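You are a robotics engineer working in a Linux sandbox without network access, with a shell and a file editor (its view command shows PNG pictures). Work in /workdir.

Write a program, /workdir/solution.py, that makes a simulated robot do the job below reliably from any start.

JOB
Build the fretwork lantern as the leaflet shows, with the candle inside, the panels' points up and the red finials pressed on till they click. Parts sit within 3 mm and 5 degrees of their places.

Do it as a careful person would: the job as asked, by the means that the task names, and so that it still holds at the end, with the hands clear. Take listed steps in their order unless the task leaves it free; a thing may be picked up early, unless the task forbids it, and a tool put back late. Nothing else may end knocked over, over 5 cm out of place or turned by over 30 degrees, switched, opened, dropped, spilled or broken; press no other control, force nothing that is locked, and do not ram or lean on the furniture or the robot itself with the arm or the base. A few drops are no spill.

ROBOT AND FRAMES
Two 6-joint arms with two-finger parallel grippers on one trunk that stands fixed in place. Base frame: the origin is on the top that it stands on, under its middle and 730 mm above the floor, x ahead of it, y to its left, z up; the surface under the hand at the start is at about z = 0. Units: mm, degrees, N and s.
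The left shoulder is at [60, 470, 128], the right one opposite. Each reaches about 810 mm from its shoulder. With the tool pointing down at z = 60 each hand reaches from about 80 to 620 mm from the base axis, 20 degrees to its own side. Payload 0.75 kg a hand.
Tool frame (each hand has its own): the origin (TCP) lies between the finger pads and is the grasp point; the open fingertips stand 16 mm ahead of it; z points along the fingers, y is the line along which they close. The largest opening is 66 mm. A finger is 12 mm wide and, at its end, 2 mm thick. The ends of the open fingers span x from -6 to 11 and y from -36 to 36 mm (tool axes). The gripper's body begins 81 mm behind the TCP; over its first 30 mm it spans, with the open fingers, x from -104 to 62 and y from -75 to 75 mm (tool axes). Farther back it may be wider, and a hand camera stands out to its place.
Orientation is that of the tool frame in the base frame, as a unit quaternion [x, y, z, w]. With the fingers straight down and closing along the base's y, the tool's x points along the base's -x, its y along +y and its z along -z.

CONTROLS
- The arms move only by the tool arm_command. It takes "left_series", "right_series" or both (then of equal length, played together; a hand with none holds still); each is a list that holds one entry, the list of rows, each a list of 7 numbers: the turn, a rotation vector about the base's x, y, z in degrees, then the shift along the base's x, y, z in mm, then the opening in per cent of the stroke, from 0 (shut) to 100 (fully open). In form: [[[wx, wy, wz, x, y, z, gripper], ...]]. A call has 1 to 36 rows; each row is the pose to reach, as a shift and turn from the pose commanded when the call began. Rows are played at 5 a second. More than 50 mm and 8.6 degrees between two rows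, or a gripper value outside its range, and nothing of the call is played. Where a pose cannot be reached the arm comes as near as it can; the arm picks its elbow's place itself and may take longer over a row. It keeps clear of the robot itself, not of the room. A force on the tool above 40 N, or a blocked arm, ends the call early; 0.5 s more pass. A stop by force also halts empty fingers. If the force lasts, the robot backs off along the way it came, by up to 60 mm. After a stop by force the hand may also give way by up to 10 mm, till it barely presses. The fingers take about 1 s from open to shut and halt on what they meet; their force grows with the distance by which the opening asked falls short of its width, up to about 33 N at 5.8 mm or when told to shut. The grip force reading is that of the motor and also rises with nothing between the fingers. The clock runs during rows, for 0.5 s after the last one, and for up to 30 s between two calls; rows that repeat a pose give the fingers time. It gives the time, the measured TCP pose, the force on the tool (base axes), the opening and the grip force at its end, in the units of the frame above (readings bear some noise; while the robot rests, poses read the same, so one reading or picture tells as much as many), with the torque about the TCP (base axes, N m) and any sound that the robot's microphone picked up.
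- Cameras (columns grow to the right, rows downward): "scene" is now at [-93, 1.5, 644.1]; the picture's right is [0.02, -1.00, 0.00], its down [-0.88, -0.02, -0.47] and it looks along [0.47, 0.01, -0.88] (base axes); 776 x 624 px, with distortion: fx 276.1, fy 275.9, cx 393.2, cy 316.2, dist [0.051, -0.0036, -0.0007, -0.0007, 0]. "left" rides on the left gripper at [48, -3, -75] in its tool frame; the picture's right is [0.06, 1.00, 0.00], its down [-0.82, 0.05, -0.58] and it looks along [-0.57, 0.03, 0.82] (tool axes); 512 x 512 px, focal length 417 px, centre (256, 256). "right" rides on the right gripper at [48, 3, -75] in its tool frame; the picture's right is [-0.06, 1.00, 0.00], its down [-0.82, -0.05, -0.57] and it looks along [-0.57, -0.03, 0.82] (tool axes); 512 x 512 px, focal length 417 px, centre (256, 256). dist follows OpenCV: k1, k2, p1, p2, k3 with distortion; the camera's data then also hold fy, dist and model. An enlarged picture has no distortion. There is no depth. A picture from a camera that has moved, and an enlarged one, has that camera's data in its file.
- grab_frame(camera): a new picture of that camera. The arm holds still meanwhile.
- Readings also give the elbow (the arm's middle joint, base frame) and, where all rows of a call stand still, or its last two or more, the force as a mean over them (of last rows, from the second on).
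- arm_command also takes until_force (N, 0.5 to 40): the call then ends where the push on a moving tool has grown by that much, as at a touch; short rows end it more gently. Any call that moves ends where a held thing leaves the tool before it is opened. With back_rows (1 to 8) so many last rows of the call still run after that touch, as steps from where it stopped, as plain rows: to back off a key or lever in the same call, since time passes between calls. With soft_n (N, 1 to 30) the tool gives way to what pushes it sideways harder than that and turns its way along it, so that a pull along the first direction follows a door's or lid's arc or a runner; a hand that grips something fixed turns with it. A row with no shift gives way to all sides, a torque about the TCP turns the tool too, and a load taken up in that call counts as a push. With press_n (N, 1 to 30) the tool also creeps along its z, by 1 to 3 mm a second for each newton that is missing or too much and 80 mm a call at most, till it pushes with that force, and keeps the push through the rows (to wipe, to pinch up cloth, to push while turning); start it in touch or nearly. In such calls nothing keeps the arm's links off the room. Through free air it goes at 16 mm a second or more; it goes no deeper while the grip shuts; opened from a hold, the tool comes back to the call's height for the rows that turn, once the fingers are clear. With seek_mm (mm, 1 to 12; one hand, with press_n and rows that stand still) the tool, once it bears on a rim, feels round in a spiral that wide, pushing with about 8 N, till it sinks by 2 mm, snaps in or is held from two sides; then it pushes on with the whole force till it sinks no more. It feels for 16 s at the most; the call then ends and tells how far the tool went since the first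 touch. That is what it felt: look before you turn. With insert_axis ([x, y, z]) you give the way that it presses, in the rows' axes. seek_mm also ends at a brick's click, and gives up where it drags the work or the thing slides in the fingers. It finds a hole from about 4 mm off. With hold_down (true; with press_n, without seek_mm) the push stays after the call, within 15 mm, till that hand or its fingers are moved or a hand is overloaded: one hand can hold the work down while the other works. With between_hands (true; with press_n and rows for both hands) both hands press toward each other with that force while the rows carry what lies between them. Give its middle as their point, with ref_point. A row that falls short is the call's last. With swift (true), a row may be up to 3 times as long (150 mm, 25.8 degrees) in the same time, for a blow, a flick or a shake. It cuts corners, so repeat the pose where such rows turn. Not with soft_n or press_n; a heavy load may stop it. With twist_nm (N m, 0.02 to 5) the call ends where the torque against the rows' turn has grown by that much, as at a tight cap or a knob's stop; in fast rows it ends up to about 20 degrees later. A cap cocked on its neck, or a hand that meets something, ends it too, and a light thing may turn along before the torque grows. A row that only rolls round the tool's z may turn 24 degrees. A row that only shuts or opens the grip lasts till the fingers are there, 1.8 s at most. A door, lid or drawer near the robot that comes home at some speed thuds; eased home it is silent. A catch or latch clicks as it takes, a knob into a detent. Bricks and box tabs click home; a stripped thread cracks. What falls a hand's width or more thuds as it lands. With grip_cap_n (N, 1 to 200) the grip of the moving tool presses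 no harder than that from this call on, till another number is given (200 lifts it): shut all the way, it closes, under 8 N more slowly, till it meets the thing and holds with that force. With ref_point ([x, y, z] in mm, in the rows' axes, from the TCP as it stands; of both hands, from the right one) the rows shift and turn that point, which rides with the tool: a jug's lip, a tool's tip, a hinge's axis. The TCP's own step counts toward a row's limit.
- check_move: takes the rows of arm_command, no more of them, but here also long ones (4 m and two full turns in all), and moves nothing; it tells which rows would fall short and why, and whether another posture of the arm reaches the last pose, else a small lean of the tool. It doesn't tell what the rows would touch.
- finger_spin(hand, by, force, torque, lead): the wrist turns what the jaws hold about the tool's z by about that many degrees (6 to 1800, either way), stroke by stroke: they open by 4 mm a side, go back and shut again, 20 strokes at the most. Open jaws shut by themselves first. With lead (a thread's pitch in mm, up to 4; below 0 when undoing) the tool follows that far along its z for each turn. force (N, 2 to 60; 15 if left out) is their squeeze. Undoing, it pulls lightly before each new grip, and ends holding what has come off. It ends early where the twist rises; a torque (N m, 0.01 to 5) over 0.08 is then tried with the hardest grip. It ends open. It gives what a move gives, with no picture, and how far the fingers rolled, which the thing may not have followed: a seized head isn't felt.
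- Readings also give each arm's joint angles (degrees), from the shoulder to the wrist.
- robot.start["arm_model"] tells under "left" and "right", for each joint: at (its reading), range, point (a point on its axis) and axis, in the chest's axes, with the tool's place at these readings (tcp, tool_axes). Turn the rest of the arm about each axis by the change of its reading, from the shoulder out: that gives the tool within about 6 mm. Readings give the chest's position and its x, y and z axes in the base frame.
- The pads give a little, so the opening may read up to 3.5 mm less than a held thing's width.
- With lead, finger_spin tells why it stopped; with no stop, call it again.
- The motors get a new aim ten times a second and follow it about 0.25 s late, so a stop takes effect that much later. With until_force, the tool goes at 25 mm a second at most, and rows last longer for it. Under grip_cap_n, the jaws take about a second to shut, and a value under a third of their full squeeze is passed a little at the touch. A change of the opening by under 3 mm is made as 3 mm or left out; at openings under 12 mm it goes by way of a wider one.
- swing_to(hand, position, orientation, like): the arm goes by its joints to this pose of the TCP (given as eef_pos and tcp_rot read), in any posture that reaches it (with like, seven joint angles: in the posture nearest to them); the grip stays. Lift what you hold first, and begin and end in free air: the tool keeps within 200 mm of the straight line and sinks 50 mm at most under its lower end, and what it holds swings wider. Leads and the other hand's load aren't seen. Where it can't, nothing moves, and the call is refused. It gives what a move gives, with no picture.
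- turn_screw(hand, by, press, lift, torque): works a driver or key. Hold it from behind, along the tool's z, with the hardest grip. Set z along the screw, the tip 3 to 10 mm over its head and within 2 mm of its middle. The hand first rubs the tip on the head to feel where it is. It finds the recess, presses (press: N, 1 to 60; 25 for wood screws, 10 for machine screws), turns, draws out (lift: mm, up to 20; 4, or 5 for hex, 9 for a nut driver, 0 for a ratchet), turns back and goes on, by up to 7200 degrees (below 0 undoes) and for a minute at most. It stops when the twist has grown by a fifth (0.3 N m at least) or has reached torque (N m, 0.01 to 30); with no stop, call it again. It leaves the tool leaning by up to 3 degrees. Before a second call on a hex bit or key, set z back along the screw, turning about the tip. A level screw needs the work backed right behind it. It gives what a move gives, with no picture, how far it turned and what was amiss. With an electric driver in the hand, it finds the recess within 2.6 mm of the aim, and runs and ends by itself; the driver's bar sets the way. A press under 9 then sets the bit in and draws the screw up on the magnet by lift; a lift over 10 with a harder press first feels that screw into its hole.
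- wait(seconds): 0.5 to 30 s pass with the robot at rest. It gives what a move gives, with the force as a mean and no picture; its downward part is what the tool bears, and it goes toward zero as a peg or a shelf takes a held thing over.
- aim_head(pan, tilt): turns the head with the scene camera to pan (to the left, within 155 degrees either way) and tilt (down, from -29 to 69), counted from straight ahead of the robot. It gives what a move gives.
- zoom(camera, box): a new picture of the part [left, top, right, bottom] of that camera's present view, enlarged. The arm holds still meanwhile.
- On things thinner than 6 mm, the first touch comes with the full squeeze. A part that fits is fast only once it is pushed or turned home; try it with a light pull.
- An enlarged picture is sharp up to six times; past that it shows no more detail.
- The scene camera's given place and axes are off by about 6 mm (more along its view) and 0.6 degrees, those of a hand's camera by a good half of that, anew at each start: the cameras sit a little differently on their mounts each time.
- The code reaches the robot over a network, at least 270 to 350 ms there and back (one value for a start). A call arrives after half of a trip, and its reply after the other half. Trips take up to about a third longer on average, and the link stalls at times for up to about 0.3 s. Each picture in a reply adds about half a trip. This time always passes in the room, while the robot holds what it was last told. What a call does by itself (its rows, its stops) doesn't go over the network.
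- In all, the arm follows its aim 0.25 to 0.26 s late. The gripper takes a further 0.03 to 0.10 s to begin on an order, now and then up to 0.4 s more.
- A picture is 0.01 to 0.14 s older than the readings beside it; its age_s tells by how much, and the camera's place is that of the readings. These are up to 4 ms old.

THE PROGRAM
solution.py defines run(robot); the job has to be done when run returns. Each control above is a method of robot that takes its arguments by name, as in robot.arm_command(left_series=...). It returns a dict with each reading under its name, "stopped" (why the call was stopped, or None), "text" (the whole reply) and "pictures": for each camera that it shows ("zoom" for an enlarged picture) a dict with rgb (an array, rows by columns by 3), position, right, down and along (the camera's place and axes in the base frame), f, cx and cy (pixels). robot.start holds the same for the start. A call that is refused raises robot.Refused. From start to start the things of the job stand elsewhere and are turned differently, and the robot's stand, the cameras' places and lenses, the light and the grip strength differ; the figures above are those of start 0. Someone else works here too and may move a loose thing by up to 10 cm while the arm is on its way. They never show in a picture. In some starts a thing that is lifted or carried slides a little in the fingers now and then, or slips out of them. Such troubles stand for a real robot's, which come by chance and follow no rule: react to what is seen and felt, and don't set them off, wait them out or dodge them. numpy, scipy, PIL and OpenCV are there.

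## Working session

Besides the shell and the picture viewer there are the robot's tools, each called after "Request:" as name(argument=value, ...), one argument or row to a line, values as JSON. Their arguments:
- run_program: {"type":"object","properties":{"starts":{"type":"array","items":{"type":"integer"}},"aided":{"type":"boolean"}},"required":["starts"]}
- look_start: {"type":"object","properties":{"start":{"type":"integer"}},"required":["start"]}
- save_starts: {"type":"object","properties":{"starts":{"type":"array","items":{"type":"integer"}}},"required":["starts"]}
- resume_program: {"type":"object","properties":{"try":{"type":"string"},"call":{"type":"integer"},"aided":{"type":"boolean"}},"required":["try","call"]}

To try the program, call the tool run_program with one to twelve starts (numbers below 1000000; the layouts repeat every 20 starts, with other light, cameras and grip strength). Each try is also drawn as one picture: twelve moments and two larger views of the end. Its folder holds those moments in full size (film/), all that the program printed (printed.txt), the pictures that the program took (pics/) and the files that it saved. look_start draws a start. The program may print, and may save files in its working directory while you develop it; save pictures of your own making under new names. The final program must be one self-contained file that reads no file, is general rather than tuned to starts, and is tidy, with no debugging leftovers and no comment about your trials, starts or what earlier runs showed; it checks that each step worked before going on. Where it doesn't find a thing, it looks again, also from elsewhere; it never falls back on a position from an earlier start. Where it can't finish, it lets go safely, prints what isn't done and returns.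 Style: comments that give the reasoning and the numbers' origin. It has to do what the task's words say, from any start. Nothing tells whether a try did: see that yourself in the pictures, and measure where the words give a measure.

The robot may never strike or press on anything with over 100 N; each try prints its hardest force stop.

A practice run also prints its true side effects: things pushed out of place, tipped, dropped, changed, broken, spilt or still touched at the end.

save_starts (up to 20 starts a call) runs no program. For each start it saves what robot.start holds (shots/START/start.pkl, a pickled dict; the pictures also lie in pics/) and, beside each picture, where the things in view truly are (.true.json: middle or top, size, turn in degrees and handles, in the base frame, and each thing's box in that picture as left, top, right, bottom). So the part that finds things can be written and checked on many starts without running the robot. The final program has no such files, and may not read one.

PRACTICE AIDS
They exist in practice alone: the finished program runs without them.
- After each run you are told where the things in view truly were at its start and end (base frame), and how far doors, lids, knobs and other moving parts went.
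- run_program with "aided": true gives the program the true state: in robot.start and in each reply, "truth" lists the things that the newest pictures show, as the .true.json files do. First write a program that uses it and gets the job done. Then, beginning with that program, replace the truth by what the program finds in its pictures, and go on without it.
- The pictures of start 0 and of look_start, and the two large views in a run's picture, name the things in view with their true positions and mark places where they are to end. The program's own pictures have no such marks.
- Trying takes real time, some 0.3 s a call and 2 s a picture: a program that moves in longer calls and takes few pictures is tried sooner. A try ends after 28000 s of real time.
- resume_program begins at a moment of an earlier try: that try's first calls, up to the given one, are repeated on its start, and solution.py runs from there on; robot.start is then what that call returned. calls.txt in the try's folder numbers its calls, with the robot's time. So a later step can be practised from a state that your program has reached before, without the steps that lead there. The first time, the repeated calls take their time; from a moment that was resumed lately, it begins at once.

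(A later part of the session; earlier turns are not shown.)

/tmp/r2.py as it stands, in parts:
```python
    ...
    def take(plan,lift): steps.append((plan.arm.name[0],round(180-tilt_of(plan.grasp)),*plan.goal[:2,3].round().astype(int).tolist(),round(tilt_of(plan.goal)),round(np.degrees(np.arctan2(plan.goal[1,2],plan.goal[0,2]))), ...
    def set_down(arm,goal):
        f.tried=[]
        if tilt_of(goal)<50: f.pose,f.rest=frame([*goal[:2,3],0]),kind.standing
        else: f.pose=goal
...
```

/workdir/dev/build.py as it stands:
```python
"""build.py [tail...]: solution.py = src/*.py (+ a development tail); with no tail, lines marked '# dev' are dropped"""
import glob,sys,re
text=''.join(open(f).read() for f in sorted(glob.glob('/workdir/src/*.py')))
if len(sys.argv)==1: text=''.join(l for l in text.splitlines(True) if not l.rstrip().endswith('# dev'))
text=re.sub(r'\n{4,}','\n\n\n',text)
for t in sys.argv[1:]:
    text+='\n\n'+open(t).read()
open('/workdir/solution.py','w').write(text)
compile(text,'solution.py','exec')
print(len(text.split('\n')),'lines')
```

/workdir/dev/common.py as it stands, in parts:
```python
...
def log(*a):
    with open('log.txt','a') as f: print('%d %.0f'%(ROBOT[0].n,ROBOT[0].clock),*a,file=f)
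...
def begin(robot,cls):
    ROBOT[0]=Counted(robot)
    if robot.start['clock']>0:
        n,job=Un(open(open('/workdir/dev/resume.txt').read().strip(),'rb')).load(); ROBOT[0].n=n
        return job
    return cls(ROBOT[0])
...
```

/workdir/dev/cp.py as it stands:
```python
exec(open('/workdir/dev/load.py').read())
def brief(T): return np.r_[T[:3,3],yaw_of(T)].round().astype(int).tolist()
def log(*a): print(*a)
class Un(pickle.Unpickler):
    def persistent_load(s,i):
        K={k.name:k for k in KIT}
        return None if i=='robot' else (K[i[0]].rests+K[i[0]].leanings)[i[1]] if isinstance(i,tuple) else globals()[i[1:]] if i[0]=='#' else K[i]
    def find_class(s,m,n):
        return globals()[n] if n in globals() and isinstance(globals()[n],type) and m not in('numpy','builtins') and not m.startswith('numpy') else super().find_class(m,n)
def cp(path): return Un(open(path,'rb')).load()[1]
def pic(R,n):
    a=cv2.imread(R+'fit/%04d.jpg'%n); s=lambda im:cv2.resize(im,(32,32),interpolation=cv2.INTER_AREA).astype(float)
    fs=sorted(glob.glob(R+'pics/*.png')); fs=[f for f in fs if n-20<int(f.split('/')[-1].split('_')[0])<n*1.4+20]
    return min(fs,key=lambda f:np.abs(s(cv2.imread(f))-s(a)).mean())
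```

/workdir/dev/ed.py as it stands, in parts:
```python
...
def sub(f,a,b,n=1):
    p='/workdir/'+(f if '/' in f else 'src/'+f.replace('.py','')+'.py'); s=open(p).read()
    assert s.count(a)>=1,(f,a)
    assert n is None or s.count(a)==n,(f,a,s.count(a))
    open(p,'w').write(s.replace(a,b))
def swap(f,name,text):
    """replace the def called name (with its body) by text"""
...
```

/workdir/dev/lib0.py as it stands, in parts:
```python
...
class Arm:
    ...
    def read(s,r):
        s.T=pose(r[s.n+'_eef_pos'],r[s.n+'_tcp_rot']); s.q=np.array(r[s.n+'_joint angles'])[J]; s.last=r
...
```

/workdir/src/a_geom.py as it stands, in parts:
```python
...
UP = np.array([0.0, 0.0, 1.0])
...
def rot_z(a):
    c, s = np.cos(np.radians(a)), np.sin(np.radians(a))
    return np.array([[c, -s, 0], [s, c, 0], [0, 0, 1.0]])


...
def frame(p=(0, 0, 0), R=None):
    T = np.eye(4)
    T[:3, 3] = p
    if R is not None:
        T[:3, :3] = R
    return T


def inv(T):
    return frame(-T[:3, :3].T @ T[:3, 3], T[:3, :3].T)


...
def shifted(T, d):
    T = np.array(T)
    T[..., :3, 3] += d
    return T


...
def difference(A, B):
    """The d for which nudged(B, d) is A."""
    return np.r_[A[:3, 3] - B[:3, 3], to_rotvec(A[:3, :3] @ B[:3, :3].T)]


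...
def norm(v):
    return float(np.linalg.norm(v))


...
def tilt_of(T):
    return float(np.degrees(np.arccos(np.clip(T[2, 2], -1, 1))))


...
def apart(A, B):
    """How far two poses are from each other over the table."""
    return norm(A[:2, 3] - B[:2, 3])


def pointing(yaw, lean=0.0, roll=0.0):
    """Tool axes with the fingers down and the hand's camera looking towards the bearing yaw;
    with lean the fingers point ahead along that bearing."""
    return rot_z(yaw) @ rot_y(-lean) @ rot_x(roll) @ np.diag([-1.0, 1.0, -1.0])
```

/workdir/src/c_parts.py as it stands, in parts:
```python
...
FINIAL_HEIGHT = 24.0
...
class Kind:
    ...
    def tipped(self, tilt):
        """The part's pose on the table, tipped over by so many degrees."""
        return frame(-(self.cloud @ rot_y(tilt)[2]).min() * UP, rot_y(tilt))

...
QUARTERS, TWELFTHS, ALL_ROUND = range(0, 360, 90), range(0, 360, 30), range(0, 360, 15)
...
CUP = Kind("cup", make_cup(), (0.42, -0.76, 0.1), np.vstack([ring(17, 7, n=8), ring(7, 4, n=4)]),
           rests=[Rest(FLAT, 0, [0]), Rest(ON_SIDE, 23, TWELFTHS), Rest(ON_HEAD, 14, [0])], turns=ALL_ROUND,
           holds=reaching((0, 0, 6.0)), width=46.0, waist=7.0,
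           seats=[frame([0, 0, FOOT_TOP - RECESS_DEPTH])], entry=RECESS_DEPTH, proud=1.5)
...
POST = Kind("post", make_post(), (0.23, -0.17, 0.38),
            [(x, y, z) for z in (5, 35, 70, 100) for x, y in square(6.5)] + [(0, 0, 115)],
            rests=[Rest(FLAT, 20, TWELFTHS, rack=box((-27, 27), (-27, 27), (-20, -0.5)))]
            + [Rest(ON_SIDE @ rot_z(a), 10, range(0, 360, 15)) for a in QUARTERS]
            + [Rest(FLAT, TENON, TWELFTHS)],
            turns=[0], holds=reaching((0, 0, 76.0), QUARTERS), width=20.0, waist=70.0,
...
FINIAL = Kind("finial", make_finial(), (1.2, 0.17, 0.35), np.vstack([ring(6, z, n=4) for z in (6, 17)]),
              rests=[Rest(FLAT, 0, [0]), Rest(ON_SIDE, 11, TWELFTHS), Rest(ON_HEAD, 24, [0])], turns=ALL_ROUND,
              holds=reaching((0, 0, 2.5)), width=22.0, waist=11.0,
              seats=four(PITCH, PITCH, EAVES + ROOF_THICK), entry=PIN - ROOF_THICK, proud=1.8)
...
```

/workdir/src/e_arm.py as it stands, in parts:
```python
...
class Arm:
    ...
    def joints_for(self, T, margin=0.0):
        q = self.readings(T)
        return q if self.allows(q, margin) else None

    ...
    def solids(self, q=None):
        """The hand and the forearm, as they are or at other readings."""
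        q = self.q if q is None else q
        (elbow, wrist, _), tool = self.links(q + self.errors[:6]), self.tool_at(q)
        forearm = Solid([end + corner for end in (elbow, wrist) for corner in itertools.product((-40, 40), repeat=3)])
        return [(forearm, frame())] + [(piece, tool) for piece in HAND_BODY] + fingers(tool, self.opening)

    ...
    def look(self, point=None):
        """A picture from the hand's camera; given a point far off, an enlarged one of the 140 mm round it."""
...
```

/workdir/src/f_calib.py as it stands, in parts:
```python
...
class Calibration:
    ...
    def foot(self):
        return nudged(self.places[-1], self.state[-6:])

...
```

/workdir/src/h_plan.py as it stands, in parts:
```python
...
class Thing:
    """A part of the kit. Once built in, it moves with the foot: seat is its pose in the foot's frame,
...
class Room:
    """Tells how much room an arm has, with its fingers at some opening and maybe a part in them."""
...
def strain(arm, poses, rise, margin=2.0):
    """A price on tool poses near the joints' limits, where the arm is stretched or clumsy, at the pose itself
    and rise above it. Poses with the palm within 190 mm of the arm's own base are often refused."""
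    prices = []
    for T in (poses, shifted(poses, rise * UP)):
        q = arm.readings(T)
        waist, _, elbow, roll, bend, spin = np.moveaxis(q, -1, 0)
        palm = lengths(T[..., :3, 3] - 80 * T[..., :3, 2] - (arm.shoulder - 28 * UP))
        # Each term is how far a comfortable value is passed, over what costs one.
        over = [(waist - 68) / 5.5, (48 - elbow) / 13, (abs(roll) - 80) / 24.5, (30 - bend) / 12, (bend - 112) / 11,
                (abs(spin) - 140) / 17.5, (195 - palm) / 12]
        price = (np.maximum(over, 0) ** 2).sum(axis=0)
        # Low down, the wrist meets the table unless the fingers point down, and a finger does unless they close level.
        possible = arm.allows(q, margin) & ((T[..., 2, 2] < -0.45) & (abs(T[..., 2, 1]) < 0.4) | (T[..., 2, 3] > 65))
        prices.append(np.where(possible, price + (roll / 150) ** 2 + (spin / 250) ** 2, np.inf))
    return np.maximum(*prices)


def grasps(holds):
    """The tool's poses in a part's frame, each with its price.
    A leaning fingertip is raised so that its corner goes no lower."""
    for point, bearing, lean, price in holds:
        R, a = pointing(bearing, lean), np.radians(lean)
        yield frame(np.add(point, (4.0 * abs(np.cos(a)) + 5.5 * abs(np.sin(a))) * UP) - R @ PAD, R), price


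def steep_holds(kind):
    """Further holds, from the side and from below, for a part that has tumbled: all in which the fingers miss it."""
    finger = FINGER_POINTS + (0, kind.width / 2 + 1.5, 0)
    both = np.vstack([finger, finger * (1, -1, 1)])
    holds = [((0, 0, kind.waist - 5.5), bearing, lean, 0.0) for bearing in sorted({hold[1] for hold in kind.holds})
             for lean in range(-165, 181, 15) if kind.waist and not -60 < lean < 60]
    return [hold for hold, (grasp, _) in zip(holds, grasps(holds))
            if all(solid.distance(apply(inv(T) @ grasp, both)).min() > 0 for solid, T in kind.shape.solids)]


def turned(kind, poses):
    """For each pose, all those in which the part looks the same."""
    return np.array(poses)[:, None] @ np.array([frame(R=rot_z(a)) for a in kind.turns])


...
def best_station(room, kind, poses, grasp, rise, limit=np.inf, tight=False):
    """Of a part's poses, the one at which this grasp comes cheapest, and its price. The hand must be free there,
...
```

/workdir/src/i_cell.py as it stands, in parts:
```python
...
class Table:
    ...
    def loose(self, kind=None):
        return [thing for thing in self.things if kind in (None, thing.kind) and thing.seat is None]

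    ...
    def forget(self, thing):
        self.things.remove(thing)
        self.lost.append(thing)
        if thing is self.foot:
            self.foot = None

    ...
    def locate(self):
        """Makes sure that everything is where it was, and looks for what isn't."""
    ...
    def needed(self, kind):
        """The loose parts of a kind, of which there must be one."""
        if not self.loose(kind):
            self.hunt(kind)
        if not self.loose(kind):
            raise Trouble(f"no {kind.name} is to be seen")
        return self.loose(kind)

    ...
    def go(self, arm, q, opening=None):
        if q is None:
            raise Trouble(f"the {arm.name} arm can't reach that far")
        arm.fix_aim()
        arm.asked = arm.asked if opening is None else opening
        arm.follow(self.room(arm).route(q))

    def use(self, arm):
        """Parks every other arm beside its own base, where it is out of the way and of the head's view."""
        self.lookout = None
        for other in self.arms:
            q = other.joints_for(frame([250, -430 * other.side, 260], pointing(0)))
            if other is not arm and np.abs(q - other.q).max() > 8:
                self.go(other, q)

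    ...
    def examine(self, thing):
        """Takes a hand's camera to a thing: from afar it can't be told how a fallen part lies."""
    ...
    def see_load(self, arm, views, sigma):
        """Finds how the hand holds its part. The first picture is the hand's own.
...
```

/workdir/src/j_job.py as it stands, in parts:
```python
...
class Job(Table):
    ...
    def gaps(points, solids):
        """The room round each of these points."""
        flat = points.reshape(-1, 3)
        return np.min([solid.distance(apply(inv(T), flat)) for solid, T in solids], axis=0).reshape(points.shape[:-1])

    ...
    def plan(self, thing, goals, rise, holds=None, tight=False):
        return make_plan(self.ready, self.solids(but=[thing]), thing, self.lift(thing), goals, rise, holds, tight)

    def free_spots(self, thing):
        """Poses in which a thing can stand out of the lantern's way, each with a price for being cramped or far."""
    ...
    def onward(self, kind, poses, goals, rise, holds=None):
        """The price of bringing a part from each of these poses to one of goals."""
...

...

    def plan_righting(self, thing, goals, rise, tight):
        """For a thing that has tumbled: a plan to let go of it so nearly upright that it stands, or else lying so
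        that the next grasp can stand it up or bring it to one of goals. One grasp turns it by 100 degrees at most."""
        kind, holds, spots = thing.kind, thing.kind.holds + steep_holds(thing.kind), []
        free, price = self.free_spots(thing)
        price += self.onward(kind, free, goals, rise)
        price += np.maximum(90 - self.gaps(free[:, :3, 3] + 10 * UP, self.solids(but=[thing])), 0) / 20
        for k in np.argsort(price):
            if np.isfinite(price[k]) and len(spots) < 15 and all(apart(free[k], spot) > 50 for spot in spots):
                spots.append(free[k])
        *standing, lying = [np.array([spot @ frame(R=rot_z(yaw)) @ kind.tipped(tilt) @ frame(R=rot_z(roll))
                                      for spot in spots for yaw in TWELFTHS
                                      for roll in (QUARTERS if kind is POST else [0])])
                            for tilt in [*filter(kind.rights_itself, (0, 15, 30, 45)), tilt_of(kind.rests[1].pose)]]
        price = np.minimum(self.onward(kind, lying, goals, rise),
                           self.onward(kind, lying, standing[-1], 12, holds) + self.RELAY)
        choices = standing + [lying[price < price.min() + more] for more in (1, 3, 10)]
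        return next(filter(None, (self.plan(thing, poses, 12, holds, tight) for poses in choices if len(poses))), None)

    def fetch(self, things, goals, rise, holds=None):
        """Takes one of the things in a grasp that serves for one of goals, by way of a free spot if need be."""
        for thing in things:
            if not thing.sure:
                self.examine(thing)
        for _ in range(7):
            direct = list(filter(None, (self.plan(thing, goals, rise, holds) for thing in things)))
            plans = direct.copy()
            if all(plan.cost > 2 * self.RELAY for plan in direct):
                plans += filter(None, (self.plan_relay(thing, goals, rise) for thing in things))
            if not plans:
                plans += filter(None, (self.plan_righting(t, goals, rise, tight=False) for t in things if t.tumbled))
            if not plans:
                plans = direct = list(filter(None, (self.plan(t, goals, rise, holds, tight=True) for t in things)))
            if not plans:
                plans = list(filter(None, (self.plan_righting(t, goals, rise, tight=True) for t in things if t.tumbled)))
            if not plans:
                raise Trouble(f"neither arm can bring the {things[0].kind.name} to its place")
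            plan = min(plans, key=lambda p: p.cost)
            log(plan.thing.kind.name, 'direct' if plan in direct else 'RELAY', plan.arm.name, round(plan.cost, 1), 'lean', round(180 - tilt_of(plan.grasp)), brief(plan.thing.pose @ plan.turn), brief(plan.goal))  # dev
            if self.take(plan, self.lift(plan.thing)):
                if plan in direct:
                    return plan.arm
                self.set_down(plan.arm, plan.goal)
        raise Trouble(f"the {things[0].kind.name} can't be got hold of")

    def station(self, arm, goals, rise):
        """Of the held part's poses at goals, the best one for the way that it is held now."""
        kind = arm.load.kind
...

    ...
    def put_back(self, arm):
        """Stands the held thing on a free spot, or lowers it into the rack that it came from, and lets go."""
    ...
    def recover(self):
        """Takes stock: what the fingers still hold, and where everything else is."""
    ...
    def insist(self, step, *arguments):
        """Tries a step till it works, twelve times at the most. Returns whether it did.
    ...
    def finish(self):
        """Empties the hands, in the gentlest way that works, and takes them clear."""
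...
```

```bash
cd /workdir && cat > /tmp/r3.py <<'E'
exec(open('/workdir/dev/cp.py').read())
kind=FINIAL
job=cp('/workdir/runs/056_start150/cp_install11.pkl')
f=job.loose(kind)[0]
for o in job.loose(kind):
    if o is not f: job.things.remove(o)
holds=kind.holds+steep_holds(kind)
arm=job.arms[1]
room=Room(arm,job.solids(but=[f]),kind.opening)
print([t.kind.name+str(brief(t.pose)) for t in job.loose()], brief(job.foot.pose))
for yaw in (0,30,60,90):
    T=frame([330,-320,0],rot_z(yaw))@kind.tipped(90)
    print(yaw,[(h[2],round(float(strain(arm,turned(kind,[T])[0]@g,12).min()),1),round(float(best_station(room,kind,[T],g,12)[0]),1)) for (g,p),h in zip(grasps(holds),holds) if abs(h[2]) in (38,45,51,56,60,75,90)])
for tilt in (0,15):
    Ts=[frame([x,y,0],rot_z(yaw))@kind.tipped(tilt) for yaw in TWELFTHS for x,y in ((330,-320),(230,-180),(400,-200))]
    print('tilt',tilt,[(h[2],round(float(best_station(room,kind,Ts,g,12)[0]),1)) for (g,p),h in zip(grasps(holds),holds) if abs(h[2]) in (38,45,51,56,60,75,90)])
E
timeout 550 python3 /tmp/r3.py; grep -n "def pointing" -A8 src/a_geom.py
```

```text
['foot[272, 39, 0, -110]', 'cowl[211, -287, 0, 0]', 'finial[432, 299, -2, -15]'] [272, 39, 0, -110]
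0 [(38, 0.0, inf), (-38, 0.8, 2.4), (45, 0.0, inf), (-45, 0.7, 2.3), (51, 0.0, 0.0), (56, 0.0, 0.0), (-90, 0.3, 0.7), (-75, 0.4, 1.5), (-60, 0.6, 2.0), (60, 0.0, 0.0), (75, 0.0, 0.0), (90, 0.0, 0.0)]
30 [(38, 0.0, inf), (-38, 2.9, inf), (45, 0.0, inf), (-45, 2.8, inf), (51, 0.0, inf), (56, 0.0, inf), (-90, 1.6, 2.0), (-75, 2.2, inf), (-60, 2.6, inf), (60, 0.0, inf), (75, 0.0, inf), (90, 0.0, 0.0)]
60 [(38, 0.0, inf), (-38, 0.8, 3.3), (45, 0.0, inf), (-45, 0.8, 2.4), (51, 0.0, inf), (56, 0.0, 1.4), (-90, 0.3, 0.7), (-75, 0.4, 1.6), (-60, 0.6, 2.1), (60, 0.0, 0.2), (75, 0.0, 0.0), (90, 0.0, 0.0)]
90 [(38, 0.1, inf), (-38, 0.3, 1.0), (45, 0.0, inf), (-45, 0.3, 0.9), (51, 0.0, 0.2), (56, 0.0, 0.0), (-90, 0.2, 0.2), (-75, 0.2, 0.3), (-60, 0.3, 0.5), (60, 0.0, 0.0), (75, 0.0, 0.0), (90, 0.0, 0.1)]
tilt 0 [(38, 0.7), (-38, 0.3), (45, 0.7), (-45, inf), (51, 0.7), (56, 0.8), (-90, inf), (-75, inf), (-60, inf), (60, 0.7), (75, inf), (90, inf)]
tilt 15 [(38, 0.1), (-38, 0.0), (45, 0.3), (-45, 0.0), (51, 0.3), (56, 0.4), (-90, inf), (-75, inf), (-60, inf), (60, 0.3), (75, 0.5), (90, inf)]
122:def pointing(yaw, lean=0.0, roll=0.0):
123-    """Tool axes with the fingers down and the hand's camera looking towards the bearing yaw;
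124-    with lean the fingers point ahead along that bearing."""
125-    return rot_z(yaw) @ rot_y(-lean) @ rot_x(roll) @ np.diag([-1.0, 1.0, -1.0])
126-
```

```bash
cd /workdir && sed -i 's/(abs(T\[..., 2, 1\]) < 0.4)/(abs(T[..., 2, 1]) < 0.2)/' src/h_plan.py && (timeout 560 python3 /tmp/mc.py finial 150 > /tmp/o1 &  timeout 270 python3 /tmp/mc.py cup 60 > /tmp/o2; timeout 270 python3 /tmp/mc.py candle 40 >> /tmp/o2; wait); cat /tmp/o1 /tmp/o2
```

```text
Counter({1: 64, 2: 56, 'fail': 24, 3: 6}) 199
('056_start122', [446.0, 344.0], [0.39, -0.92, 0.0], 7, 'SRC', True)
('056_start148', [110.0, 164.0], [-0.78, 0.63, 0.0], 7, 'SRC', True)
('058_start1003', [-0.0, -69.0], [-0.85, 0.52, 0.0], 0, 'nosrc', False)
('058_start1007', [-19.0, -201.0], [-0.29, -0.96, 0.0], 0, 'nosrc', False)
('059_start2003', [31.0, -116.0], [-0.9, -0.43, 0.0], 0, 'nosrc', False)
('056_start122', [400.0, 297.0], [0.0, -0.0, -1.0], 7, 'SRC', True)
('056_start150', [87.0, -62.0], [-0.99, 0.15, 0.0], 7, 'SRC', True)
('057_start154', [58.0, -114.0], [0.02, -1.0, 0.0], 0, 'nosrc', False)
('057_start155', [66.0, -122.0], [-0.19, 0.98, 0.0], 0, 'nosrc', False)
('057_start156', [102.0, 325.0], [0.0, -0.0, -1.0], 0, 'SRC', True)
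('057_start157', [84.0, -127.0], [-0.46, -0.89, 0.0], 0, 'nosrc', False)
('058_start1010', [-3.0, -239.0], [0.49, -0.87, 0.0], 0, 'nosrc', False)
('059_start2002', [41.0, -170.0], [0.07, -1.0, 0.0], 0, 'nosrc', False)
('059_start2003', [69.0, -49.0], [-0.34, -0.94, 0.0], 0, 'nosrc', False)
('057_start155', [36.0, -176.0], [-0.58, -0.81, 0.0], 0, 'nosrc', False)
('057_start162', [106.0, -220.0], [-0.09, -1.0, 0.0], 0, 'nosrc', False)
('058_start1003', [91.0, -229.0], [0.41, 0.91, 0.0], 0, 'nosrc', False)
('058_start1006', [162.0, -371.0], [-0.62, 0.79, 0.0], 0, 'nosrc', False)
('059_start2004', [134.0, -122.0], [0.19, 0.98, 0.0], 0, 'nosrc', False)
('059_start2008', [82.0, 142.0], [-0.92, 0.39, 0.0], 0, 'nosrc', False)
('059_start2010', [33.0, -236.0], [0.31, 0.95, 0.0], 0, 'nosrc', False)
('056_start122', [456.0, 337.0], [0.0, -0.0, -1.0], 7, 'SRC', True)
('056_start147', [48.0, -161.0], [0.65, 0.76, 0.0], 0, 'nosrc', False)
('056_start148', [47.0, 118.0], [0.56, -0.83, 0.0], 0, 'nosrc', False)
Counter({2: 35, 1: 19, 3: 4, 'fail': 2}) 129
('058_start1001', [63.0, 36.0], [-0.11, -0.99, 0.0], 0, 'nosrc', False)
('058_start1008', [48.0, -183.0], [-0.24, 0.97, 0.0], 0, 'nosrc', False)
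Counter({2: 17, 1: 15, 3: 5, 4: 2, 'fail': 1}) 52
('058_start1001', [76.0, -246.0], [-0.11, -0.99, 0.0], 0, 'nosrc', False)
```

```bash
cd /workdir && cat > /tmp/e3.py <<'E'
exec(open('dev/ed.py').read())
f='src/j_job.py'
swap(f,'plan_righting','''    def plan_righting(self, thing, goals, rise, tight):
        """For a thing that has tumbled: a plan to let go of it so nearly upright that it stands, or else lying so
        that the next grasp can stand it up or bring it to one of goals. One grasp turns it by 100 degrees at most."""
        kind, holds, spots = thing.kind, thing.kind.holds + steep_holds(thing.kind), []
        free, price = self.free_spots(thing)
        price += self.onward(kind, free, goals, rise)
        price += np.maximum(90 - self.gaps(free[:, :3, 3] + 10 * UP, self.solids(but=[thing])), 0) / 20
        for k in np.argsort(price):
            if np.isfinite(price[k]) and len(spots) < 15 and all(apart(free[k], spot) > 50 for spot in spots):
                spots.append(free[k])
        turns = [(frame(R=rot_z(yaw)), frame(R=rot_z(roll)))
                 for yaw in TWELFTHS for roll in (QUARTERS if kind is POST else [0])]
        *standing, lying = [[spot @ yaw @ tipped @ roll for spot in spots for yaw, roll in turns] for tipped in map(
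            kind.tipped, [*filter(kind.rights_itself, (0, 15, 30, 45)), tilt_of(kind.rests[1].pose)])]
        best = next(filter(None, (poses and self.plan(thing, poses, 12, holds, tight) for poses in standing)), None)
        for pose in [] if best else lying:
            first, laid = self.plan(thing, [pose], 12, holds, tight), Thing(kind, pose, thing.rest)
            second = first and (self.plan(laid, goals, rise) or self.plan(laid, standing[-1], 12, holds))
            if second:
                first.cost += second.cost
                best = first if best is None or first.cost < best.cost else best
                if best.cost < self.RELAY:
                    break
        return best
''')
sub(f,'''            if not plans:
                plans += filter(None, (self.plan_righting(thing, goals, rise) for thing in things if thing.tumbled))
            if not plans:
                plans = direct = list(filter(None, (self.plan(t, goals, rise, holds, tight=True) for t in things)))
''','''            if not plans:
                plans += filter(None, (self.plan_righting(t, goals, rise, tight=False) for t in things if t.tumbled))
            if not plans:
                plans = direct = list(filter(None, (self.plan(t, goals, rise, holds, tight=True) for t in things)))
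            if not plans:
                plans = list(filter(None, (self.plan_righting(t, goals, rise, tight=True) for t in things if t.tumbled)))
''')
E
cp dev/src_ctx14a/* src/; python3 /tmp/e3.py; (timeout 570 python3 /tmp/mc.py finial 150 > /tmp/o1 &  timeout 300 python3 /tmp/mc.py cup 60 > /tmp/o2; timeout 270 python3 /tmp/mc.py cowl 40 >> /tmp/o2; wait); cat /tmp/o1 /tmp/o2
```

```text
Counter({2: 28, 'fail': 12}) 152
('056_start140', [43.0, -328.0], [0.64, -0.39, -0.66], 0, 'nosrc', False)
('056_start141', [248.0, -115.0], [-0.73, -0.2, -0.66], 0, 'nosrc', False)
('056_start145', [79.0, -260.0], [-0.73, -0.19, -0.66], 0, 'nosrc', False)
('056_start148', [555.0, -339.0], [0.75, -0.01, -0.66], 0, 'nosrc', False)
('056_start150', [186.0, -292.0], [0.5, 0.57, -0.66], 0, 'nosrc', False)
('056_start151', [57.0, -183.0], [-0.28, 0.7, -0.66], 0, 'nosrc', False)
('057_start155', [188.0, -281.0], [-0.54, -0.53, -0.66], 0, 'nosrc', False)
('057_start160', [30.0, -307.0], [-0.36, -0.67, -0.66], 0, 'nosrc', False)
('057_start191', [70.0, -202.0], [-0.75, 0.0, -0.66], 0, 'nosrc', False)
('058_start1003', [67.0, -284.0], [0.17, -0.74, -0.66], 0, 'nosrc', False)
('058_start1005', [106.0, -230.0], [-0.1, -0.75, -0.66], 0, 'nosrc', False)
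('059_start2000', [24.0, -300.0], [-0.57, -0.5, -0.66], 0, 'nosrc', False)
```

```bash
cd /workdir && (timeout 1500 python3 /tmp/mc.py finial 150 > /tmp/o1 &  timeout 900 python3 /tmp/mc.py cup 60 > /tmp/o2; timeout 500 python3 /tmp/mc.py candle 30 >> /tmp/o2; wait); cat /tmp/o1 /tmp/o2
```

```text
Still running in the background as job /tmp/bash_jobs.1000/ed000766eac2 (pid 16846).
```

```bash
cat /tmp/o1 /tmp/o2
```

```text
Counter({1: 65, 3: 46, 2: 28, 'fail': 11}) 1039
('058_start1003', [-0.0, -69.0], [-0.85, 0.52, 0.0], 0, 'nosrc', False)
('058_start1007', [-19.0, -201.0], [-0.29, -0.96, 0.0], 0, 'nosrc', False)
('057_start154', [58.0, -114.0], [0.02, -1.0, 0.0], 0, 'nosrc', False)
('057_start156', [102.0, 325.0], [0.0, -0.0, -1.0], 0, 'SRC', True)
('058_start1010', [-3.0, -239.0], [0.49, -0.87, 0.0], 0, 'nosrc', False)
('059_start2002', [41.0, -170.0], [0.07, -1.0, 0.0], 0, 'nosrc', False)
('059_start2003', [69.0, -49.0], [-0.34, -0.94, 0.0], 0, 'nosrc', False)
('057_start155', [36.0, -176.0], [-0.58, -0.81, 0.0], 0, 'nosrc', False)
('059_start2010', [33.0, -236.0], [0.31, 0.95, 0.0], 0, 'nosrc', False)
('056_start147', [48.0, -161.0], [0.65, 0.76, 0.0], 0, 'nosrc', False)
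('056_start148', [47.0, 118.0], [0.56, -0.83, 0.0], 0, 'nosrc', False)
Counter({3: 23, 1: 21, 2: 16}) 806

Counter({2: 13, 1: 10, 3: 7}) 44
```

```bash
cd /workdir && cat > /tmp/e4.py <<'E'
exec(open('dev/ed.py').read())
f='src/j_job.py'
swap(f,'plan_righting','''    def tipped_poses(self, thing, goals, rise, tilts):
        """For each tilt, a thing's poses in every direction at 15 roomy spots from which it can be brought on."""
        kind, spots = thing.kind, []
        free, price = self.free_spots(thing)
        price += self.onward(kind, free, goals, rise)
        price += np.maximum(90 - self.gaps(free[:, :3, 3] + 10 * UP, self.solids(but=[thing])), 0) / 20
        for k in np.argsort(price):
            if len(spots) < 15 and all(apart(free[k], spot) > 50 for spot in spots):
                spots.append(free[k])
        return [np.array([spot @ frame(R=rot_z(yaw)) @ T @ frame(R=rot_z(roll)) for spot in spots for yaw in TWELFTHS
                          for roll in (QUARTERS if kind is POST else [0])]) for T in map(kind.tipped, tilts)]

    def plan_righting(self, thing, goals, rise, tight):
        """For a thing that has tumbled: a plan to let go of it so nearly upright that it stands, or else lying so
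        that the next grasp can bring it to one of goals or stand it up. One grasp turns it by 100 degrees at most."""
        kind, holds = thing.kind, thing.kind.holds + steep_holds(thing.kind)
        tilts = [*filter(kind.rights_itself, (0, 15, 30, 45)), tilt_of(kind.rests[1].pose)]
        *standing, lying = self.tipped_poses(thing, goals, rise, tilts)
        best = next(filter(None, (self.plan(thing, poses, 12, holds, tight) for poses in standing)), None)
        if best or not self.plan(thing, lying, 12, holds, tight):
            return best
        for pose in lying[np.argsort(self.onward(kind, lying, goals, rise))]:
            first, laid = self.plan(thing, [pose], 12, holds, tight), Thing(kind, pose, thing.rest)
            second = first and (self.plan(laid, goals, rise) or self.plan(laid, standing[-1], 12, holds))
            if second:
                first.cost += second.cost
                best = first if best is None or first.cost < best.cost else best
                if best.cost < 2 * self.RELAY:
                    break
        return best
''')
f='src/h_plan.py'
sub(f,'''    for point, bearing, lean, price in holds:
        R, a = pointing(bearing, lean), np.radians(lean)
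''','''    for point, bearing, lean, price, *roll in holds:
        R, a = pointing(bearing, lean, *roll), np.radians(lean)
''')
sub(f,'''             for lean in range(-165, 181, 15) if kind.waist and not -60 < lean < 60]
''','''             for lean in range(-165, 181, 15) if kind.waist and not -60 < lean < 60]
    if kind is FINIAL:          # about as long as it is thick, it can also be pinched from end to end
        holds.append(((0, 0, FINIAL_HEIGHT / 2 - 4.0), 0, 0, 2.0, 90))
''')
E
python3 /tmp/e4.py; cat dev/t_run.py; cat dev/t_inj.py | head -50;  (timeout 570 python3 /tmp/mc.py finial 150 > /tmp/o1 &  timeout 570 python3 /tmp/mc.py cup 50 > /tmp/o2; wait); cat /tmp/o1 /tmp/o2
```

```text
def run(robot):
    job=begin(robot,Job)
    try: job.build()
    finally:
        job.finish(); log('END cpu',time.process_time())
def run(robot):
    job=begin(robot,Job)
    see,lower=Job.see,Job.lower; done=set()
    def see2(s,thing,view):
        see(s,thing,view)
        if thing.kind is POST and 'post' not in done and thing.rest.rack and not thing.seat:
            s.wrong=thing
    take=Job.take
    def take2(s,plan,lift):
        ok=take(s,plan,lift)
        if ok and plan.thing.kind is POST and 'post' not in done:
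            done.add('post'); plan.arm.hold=plan.arm.hold@frame(R=rot_z(90)); log('INJECT wrong quarter')
        return ok
    def lower2(s,arm,place,goal):
        k=arm.load.kind
        if k in(PANEL,ROOF) and k.name not in done:
            done.add(k.name); arm.slide(shifted(goal,(60 if k is PANEL else 2)*UP)@inv(arm.hold),pace=3,free=False); raise Trouble('INJECTED')
        return lower(s,arm,place,goal)
    Job.take,Job.lower=take2,lower2
    try: job.build()
    finally:
        job.finish(); log('END cpu',time.process_time())
Counter({2: 69, 1: 63, 3: 16, 'fail': 2}) 301
('058_start1003', [-0.0, -69.0], [-0.85, 0.52, 0.0], 0, 'nosrc', False)
('057_start156', [102.0, 325.0], [0.0, -0.0, -1.0], 0, 'SRC', True)
Counter({2: 30, 1: 18, 3: 2}) 146
```

```bash
cd /workdir && cat dev/common.py | sed -n 1,200p | grep -n "def " ; cat > dev/t_tumble.py <<'E'
def run(robot):
    job=begin(robot,Job)
    rng=np.random.default_rng(int(abs(robot.start['left_eef_pos'][0]*10)))
    for step in (job.find_foot, job.find_kit, job.place_foot): job.insist(step)
    def move(f,poses):
        holds=f.kind.holds+steep_holds(f.kind)
        for _ in range(4):
            if not f.sure: job.examine(f)
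            plan=job.plan(f,poses,12,holds) or job.plan(f,poses,12,holds,True)
            if not plan: log('NO INJECTION PLAN'); return False
            log('INJECT',f.kind.name,plan.arm.name,round(plan.cost,1),round(180-tilt_of(plan.grasp)),plan.grasp[:3,1].round(1),brief(plan.goal),plan.goal[:3,2].round(2))
            if job.take(plan,12):
                job.set_down(plan.arm,plan.goal); return True
    def through(kind,pos):
        goals, rise = [shifted(job.foot.pose @ kind.seats[0], kind.proud * UP)], job.rise(kind) - kind.proud
        things=[min(job.needed(kind),key=lambda t:norm(t.pose[:2,3]-pos[0]))]
        arm=job.busy or job.fetch(things,goals,rise)
        goal=job.station(arm,goals,rise)
        job.go(arm, arm.joints_for(shifted(goal, (rise+15) * UP) @ inv(arm.hold)))
        job.see_load(arm,[arm.look()],0.5); log('ARRIVED',difference(arm.carried,shifted(goal,(rise+15)*UP)))
        job.put_back(arm)
    try:
        for kind in (FINIAL,CUP,FINIAL):
            try:
                f=job.loose(kind)[rng.integers(len(job.loose(kind)))]
                goals=[job.foot.pose@kind.seats[0]]
                side,head=job.tipped_poses(f,goals,30,[90,180])
                if not move(f,side): continue
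                if kind is CUP:
                    for _ in range(3):
                        if move(f,head): break
                        if not move(f,side[rng.permutation(len(side))[:12]]): break
                else:
                    T=[frame([x,y,0],rot_z(a))@kind.tipped(90) for x,y,a in ((60,-170,90),(67,-178,128),(41,-170,-86),(47,118,-56),(85,-230,129),(36,-176,-125),(48,-161,50),(33,-236,72),(58,-114,-90))]
                    T=[t for t in T if job.gaps(t[None,:3,3],job.solids(but=[f]))[0]>45]
                    for k in rng.permutation(len(T))[:4]:
                        if move(f,[T[k]]): break
            except Trouble as e:
                log('INJECTION TROUBLE',e); job.recover()
                if job.busy: job.put_back(job.busy)
            pos=[f.pose[:2,3].copy()]
            if f in job.things: job.forget(f)
            job.use(None); job.locate(); log('RIGHTING')
            log('RESULT',job.insist(through,kind,pos))
    finally:
        job.finish(); log('END cpu',time.process_time())
E
python3 dev/build.py && python3 dev/lint.py -a && python3 dev/build.py dev/common.py dev/t_tumble.py
```

```text
5:    def __init__(s,robot,n=0): s.__dict__.update(r=robot,n=n,start=robot.start,Refused=robot.Refused,clock=0.)
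6:    def __getattr__(s,k):
7:        def call(**a):
15:def log(*a):
18:    def persistent_id(s,o):
24:    def persistent_load(s,i):
27:def checkpoint(job,name):
30:def begin(robot,cls):
36:def brief(T): return np.r_[T[:3,3],to_rotvec(T[:3,:3])].round(1).tolist()
38:def overview(robot):
43:def _v(self,p):
47:def fit_pose(views,shape,guess,sigma,others=(),tries=1500):
63:def _p(self,aims):
2434 lines
attribute? 137 hull.equations
attribute? 138 hull.simplices
attribute? 2406 contextlib.suppress
attribute? 137 hull.equations
unused: []
long: [1989]
2582 lines
```

Request:
run_program(
  starts=[2004,2009,2005,2011],
)

```text
start 2004: the program ran to its end; ended at 1008 s after 408 calls; force stops 5, the hardest at 63 N; side effects: none; picture: runs/060_start2004/film.png
truly, at the start (base frame, mm): lantern foot middle [274.0, 1.0, 11.0], turned -96.0 degrees; grooved post middle [173.0, 336.0, 75.0], turned 0.0 degrees; fretwork panel middle [303.0, 322.0, 56.0], turned 0.0 degrees; grooved post middle [173.0, 282.0, 75.0], turned 90.0 degrees; fretwork panel middle [303.0, 268.0, 56.0], turned 0.0 degrees; grooved post middle [173.0, 228.0, 75.0], turned -90.0 degrees; fretwork panel middle [303.0, 218.0, 56.0], turned 0.0 degrees; grooved post middle [173.0, 174.0, 75.0], turned 0.0 degrees; fretwork panel middle [303.0, 168.0, 56.0], turned 0.0 degrees; brass candle cup middle [117.0, -346.0, 7.0], turned -74.0 degrees; votive candle middle [205.0, -247.0, 20.0], turned -50.0 degrees; lantern roof middle [348.0, -155.0, 17.0], turned -90.0 degrees; brass cowl middle [454.0, -298.0, 20.0], turned -39.0 degrees; wooden finial middle [153.0, -104.0, 12.0], turned -131.0 degrees; wooden finial middle [80.0, -181.0, 12.0], turned 163.0 degrees;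 wooden finial middle [104.0, -286.0, 12.0], turned 137.0 degrees
truly, at the end (base frame, mm): lantern foot middle [281.0, 41.0, 11.0], turned -110.0 degrees; grooved post middle [173.0, 336.0, 75.0], turned 0.0 degrees; fretwork panel middle [303.0, 322.0, 56.0], turned 0.0 degrees; grooved post middle [173.0, 282.0, 75.0], turned 90.0 degrees; fretwork panel middle [303.0, 268.0, 56.0], turned 0.0 degrees; grooved post middle [173.0, 228.0, 75.0], turned -90.0 degrees; fretwork panel middle [303.0, 218.0, 56.0], turned 0.0 degrees; grooved post middle [173.0, 174.0, 75.0], turned 0.0 degrees; fretwork panel middle [303.0, 168.0, 56.0], turned 0.0 degrees; brass candle cup middle [273.0, -279.0, 7.0], turned -64.0 degrees; votive candle middle [205.0, -247.0, 20.0], turned -50.0 degrees; lantern roof middle [347.0, -152.0, 17.0], turned -89.0 degrees; brass cowl middle [454.0, -298.0, 20.0], turned -39.0 degrees; wooden finial middle [43.0, -185.0, 11.0], turned -178.0 degrees; wooden finial middle [314.0, -338.0, 12.0], turned -150.0 degrees; wooden finial middle [392.0, -341.0, 12.0], turned 95.0 degrees
Trouble: the finial isn't where it was.
Trouble: the right arm was stopped: stopped in row 24 (right hand): the force on the tool passed its limit at 57 N (the readings are from after the stop); the commanded pose is now the measured one.
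Trouble: the right arm was stopped: stopped in row 31 (right hand): the force on the tool passed its limit at 59 N (the readings are from after the stop); the commanded pose is now the measured one.
Trouble: the right arm was stopped: stopped in row 18 (right hand): the force on the tool passed its limit at 54 N (the readings are from after the stop); the commanded pose is now the measured one.
Trouble: the right arm was stopped: stopped in row 31 (right hand): the force on the tool passed its limit at 63 N (the readings are from after the stop); the commanded pose is now the measured one.
Trouble: the right arm was stopped: stopped in row 18 (right hand): the force on the tool passed its limit at 56 N (the readings are from after the stop); the commanded pose is now the measured one.
Not yet built in: cup (1), candle (1), post (4), panel (4), roof (1), finial (4), cowl (1)

start 2009: the program ran to its end; ended at 923 s after 365 calls; force stops 0; side effects: none; picture: runs/060_start2009/film.png
truly, at the start (base frame, mm): lantern foot middle [109.0, 232.0, 11.0], turned -30.0 degrees; grooved post middle [273.0, 336.0, 75.0], turned 0.0 degrees; fretwork panel middle [403.0, 322.0, 56.0], turned 0.0 degrees; grooved post middle [273.0, 282.0, 75.0], turned 90.0 degrees; fretwork panel middle [403.0, 268.0, 56.0], turned 0.0 degrees; grooved post middle [273.0, 228.0, 75.0], turned -90.0 degrees; fretwork panel middle [403.0, 218.0, 56.0], turned 0.0 degrees; grooved post middle [273.0, 174.0, 75.0], turned 0.0 degrees; fretwork panel middle [403.0, 168.0, 56.0], turned 0.0 degrees; brass candle cup middle [414.0, 57.0, 7.0], turned -171.0 degrees; votive candle middle [163.0, -150.0, 20.0], turned -67.0 degrees; lantern roof middle [454.0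, -182.0, 17.0], turned -88.0 degrees; brass cowl middle [367.0, -318.0, 20.0], turned 157.0 degrees; wooden finial middle [475.0, 126.0, 12.0], turned 69.0 degrees; wooden finial middle [227.0, -300.0, 12.0], turned 180.0 degrees; wooden finial middle [398.0, -16.0, 12.0], turned 169.0 degrees
truly, at the end (base frame, mm): lantern foot middle [256.0, 50.0, 11.0], turned -20.0 degrees; grooved post middle [273.0, 336.0, 75.0], turned 0.0 degrees; fretwork panel middle [403.0, 322.0, 56.0], turned 0.0 degrees; grooved post middle [273.0, 282.0, 75.0], turned 90.0 degrees; fretwork panel middle [403.0, 268.0, 56.0], turned 0.0 degrees; grooved post middle [273.0, 228.0, 75.0], turned -90.0 degrees; fretwork panel middle [403.0, 218.0, 56.0], turned 0.0 degrees; grooved post middle [273.0, 174.0, 75.0], turned 0.0 degrees; fretwork panel middle [403.0, 168.0, 56.0], turned 0.0 degrees; brass candle cup middle [300.0, -215.0, 23.0], turned 120.0 degrees; votive candle middle [163.0, -150.0, 20.0], turned -67.0 degrees; lantern roof middle [454.0, -182.0, 17.0], turned -88.0 degrees; brass cowl middle [367.0, -318.0, 20.0], turned 157.0 degrees; wooden finial middle [475.0, 126.0, 12.0], turned 69.0 degrees; wooden finial middle [256.0, -117.0, 12.0], turned -32.0 degrees; wooden finial middle [398.0, -16.0, 12.0], turned 169.0 degrees
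Trouble: the cup isn't where it was.
Not yet built in: cup (1), candle (1), post (4), panel (4), roof (1), finial (4), cowl (1)

start 2005: the program crashed; ended at 1844 s after 409 calls; force stops 0; side effects: none; picture: runs/060_start2005/film.png
truly, at the start (base frame, mm): lantern foot middle [108.0, 209.0, 11.0], turned 134.0 degrees; grooved post middle [223.0, 286.0, 75.0], turned 0.0 degrees; fretwork panel middle [353.0, 272.0, 56.0], turned 0.0 degrees; grooved post middle [223.0, 232.0, 75.0], turned 90.0 degrees; fretwork panel middle [353.0, 218.0, 56.0], turned 0.0 degrees; grooved post middle [223.0, 178.0, 75.0], turned -90.0 degrees; fretwork panel middle [353.0, 168.0, 56.0], turned 0.0 degrees; grooved post middle [223.0, 124.0, 75.0], turned 0.0 degrees; fretwork panel middle [353.0, 118.0, 56.0], turned 0.0 degrees; brass candle cup middle [241.0, -238.0, 7.0], turned 68.0 degrees; votive candle middle [386.0, -37.0, 20.0], turned 10.0 degrees; lantern roof middle [398.0, -205.0, 17.0], turned -90.0 degrees; brass cowl middle [91.0, -244.0, 20.0], turned 33.0 degrees; wooden finial middle [300.0, -401.0, 12.0], turned 104.0 degrees; wooden finial middle [326.0, 63.0, 12.0], turned -43.0 degrees; wooden finial middle [257.0, 38.0, 12.0], turned -90.0 degrees
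truly, at the end (base frame, mm): lantern foot middle [184.0, 143.0, 63.0], turned 106.0 degrees; grooved post middle [223.0, 286.0, 75.0], turned 0.0 degrees; fretwork panel middle [353.0, 272.0, 56.0], turned 0.0 degrees; grooved post middle [223.0, 232.0, 75.0], turned 90.0 degrees; fretwork panel middle [353.0, 218.0, 56.0], turned 0.0 degrees; grooved post middle [223.0, 178.0, 75.0], turned -88.0 degrees; fretwork panel middle [353.0, 168.0, 56.0], turned 0.0 degrees; grooved post middle [231.0, 130.0, 76.0], turned 0.0 degrees; fretwork panel middle [353.0, 118.0, 56.0], turned 0.0 degrees; brass candle cup middle [241.0, -238.0, 7.0], turned 68.0 degrees; votive candle middle [386.0, -37.0, 20.0], turned 10.0 degrees; lantern roof middle [398.0, -205.0, 17.0], turned -90.0 degrees; brass cowl middle [91.0, -244.0, 20.0], turned 33.0 degrees; wooden finial middle [300.0, -401.0, 12.0], turned 104.0 degrees; wooden finial middle [225.0, -141.0, 12.0], turned -59.0 degrees; wooden finial middle [262.0, -323.0, 12.0], turned -45.0 degrees
Trouble: the left arm was stopped: stopped in row 19 (left hand): the held thing left the tool; the commanded pose is now the measured one.
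Trouble: no foot is to be seen.
Trouble: no foot is to be seen.
Trouble: no foot is to be seen.
Trouble: no foot is to be seen.
Trouble: no foot is to be seen.
Trouble: no foot is to be seen.
Trouble: no foot is to be seen.
Trouble: no foot is to be seen.
Trouble: no foot is to be seen.
Trouble: no foot is to be seen.
Trouble: no foot is to be seen.
Not yet built in: cup (1), candle (1), post (4), panel (4), roof (1), finial (4), cowl (1)
Traceback (most recent call last):
  File "solution.py", line 2561, in run
    goals=[job.foot.pose@kind.seats[0]]
           ^^^^^^^^^^^^^
AttributeError: 'NoneType' object has no attribute 'pose'

start 2011: the program ran to its end; ended at 664 s after 243 calls; force stops 0; side effects: none; picture: runs/060_start2011/film.png
truly, at the start (base frame, mm): lantern foot middle [419.0, -57.0, 11.0], turned -92.0 degrees; grooved post middle [273.0, 236.0, 75.0], turned 0.0 degrees; fretwork panel middle [403.0, 222.0, 56.0], turned 0.0 degrees; grooved post middle [273.0, 182.0, 75.0], turned 90.0 degrees; fretwork panel middle [403.0, 168.0, 56.0], turned 0.0 degrees; grooved post middle [273.0, 128.0, 75.0], turned -90.0 degrees; fretwork panel middle [403.0, 118.0, 56.0], turned 0.0 degrees; grooved post middle [273.0, 74.0, 75.0], turned 0.0 degrees; fretwork panel middle [403.0, 68.0, 56.0], turned 0.0 degrees; brass candle cup middle [247.0, -23.0, 7.0], turned 142.0 degrees; votive candle middle [228.0, -223.0, 20.0], turned -68.0 degrees; lantern roof middle [448.0, -255.0, 17.0], turned -90.0 degrees; brass cowl middle [40.0, -187.0, 20.0], turned 37.0 degrees; wooden finial middle [397.0, -350.0, 12.0], turned 55.0 degrees; wooden finial middle [248.0, -130.0, 12.0], turned -13.0 degrees; wooden finial middle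 [325.0, -399.0, 12.0], turned -145.0 degrees
truly, at the end (base frame, mm): lantern foot middle [157.0, 187.0, 11.0], turned -100.0 degrees; grooved post middle [273.0, 236.0, 75.0], turned 0.0 degrees; fretwork panel middle [403.0, 222.0, 56.0], turned 0.0 degrees; grooved post middle [273.0, 182.0, 75.0], turned 90.0 degrees; fretwork panel middle [403.0, 168.0, 56.0], turned 0.0 degrees; grooved post middle [273.0, 128.0, 75.0], turned -90.0 degrees; fretwork panel middle [403.0, 118.0, 56.0], turned 0.0 degrees; grooved post middle [273.0, 74.0, 75.0], turned 0.0 degrees; fretwork panel middle [403.0, 68.0, 56.0], turned 0.0 degrees; brass candle cup middle [410.0, 336.0, 7.0], turned -131.0 degrees; votive candle middle [228.0, -223.0, 20.0], turned -68.0 degrees; lantern roof middle [448.0, -255.0, 17.0], turned -90.0 degrees; brass cowl middle [40.0, -187.0, 20.0], turned 37.0 degrees; wooden finial middle [397.0, -350.0, 12.0], turned 55.0 degrees; wooden finial middle [286.0, -22.0, 12.0], turned -14.0 degrees; wooden finial middle [270.0, 336.0, 12.0], turned 130.0 degrees
Not yet built in: cup (1), candle (1), post (4), panel (4), roof (1), finial (4), cowl (1)
```

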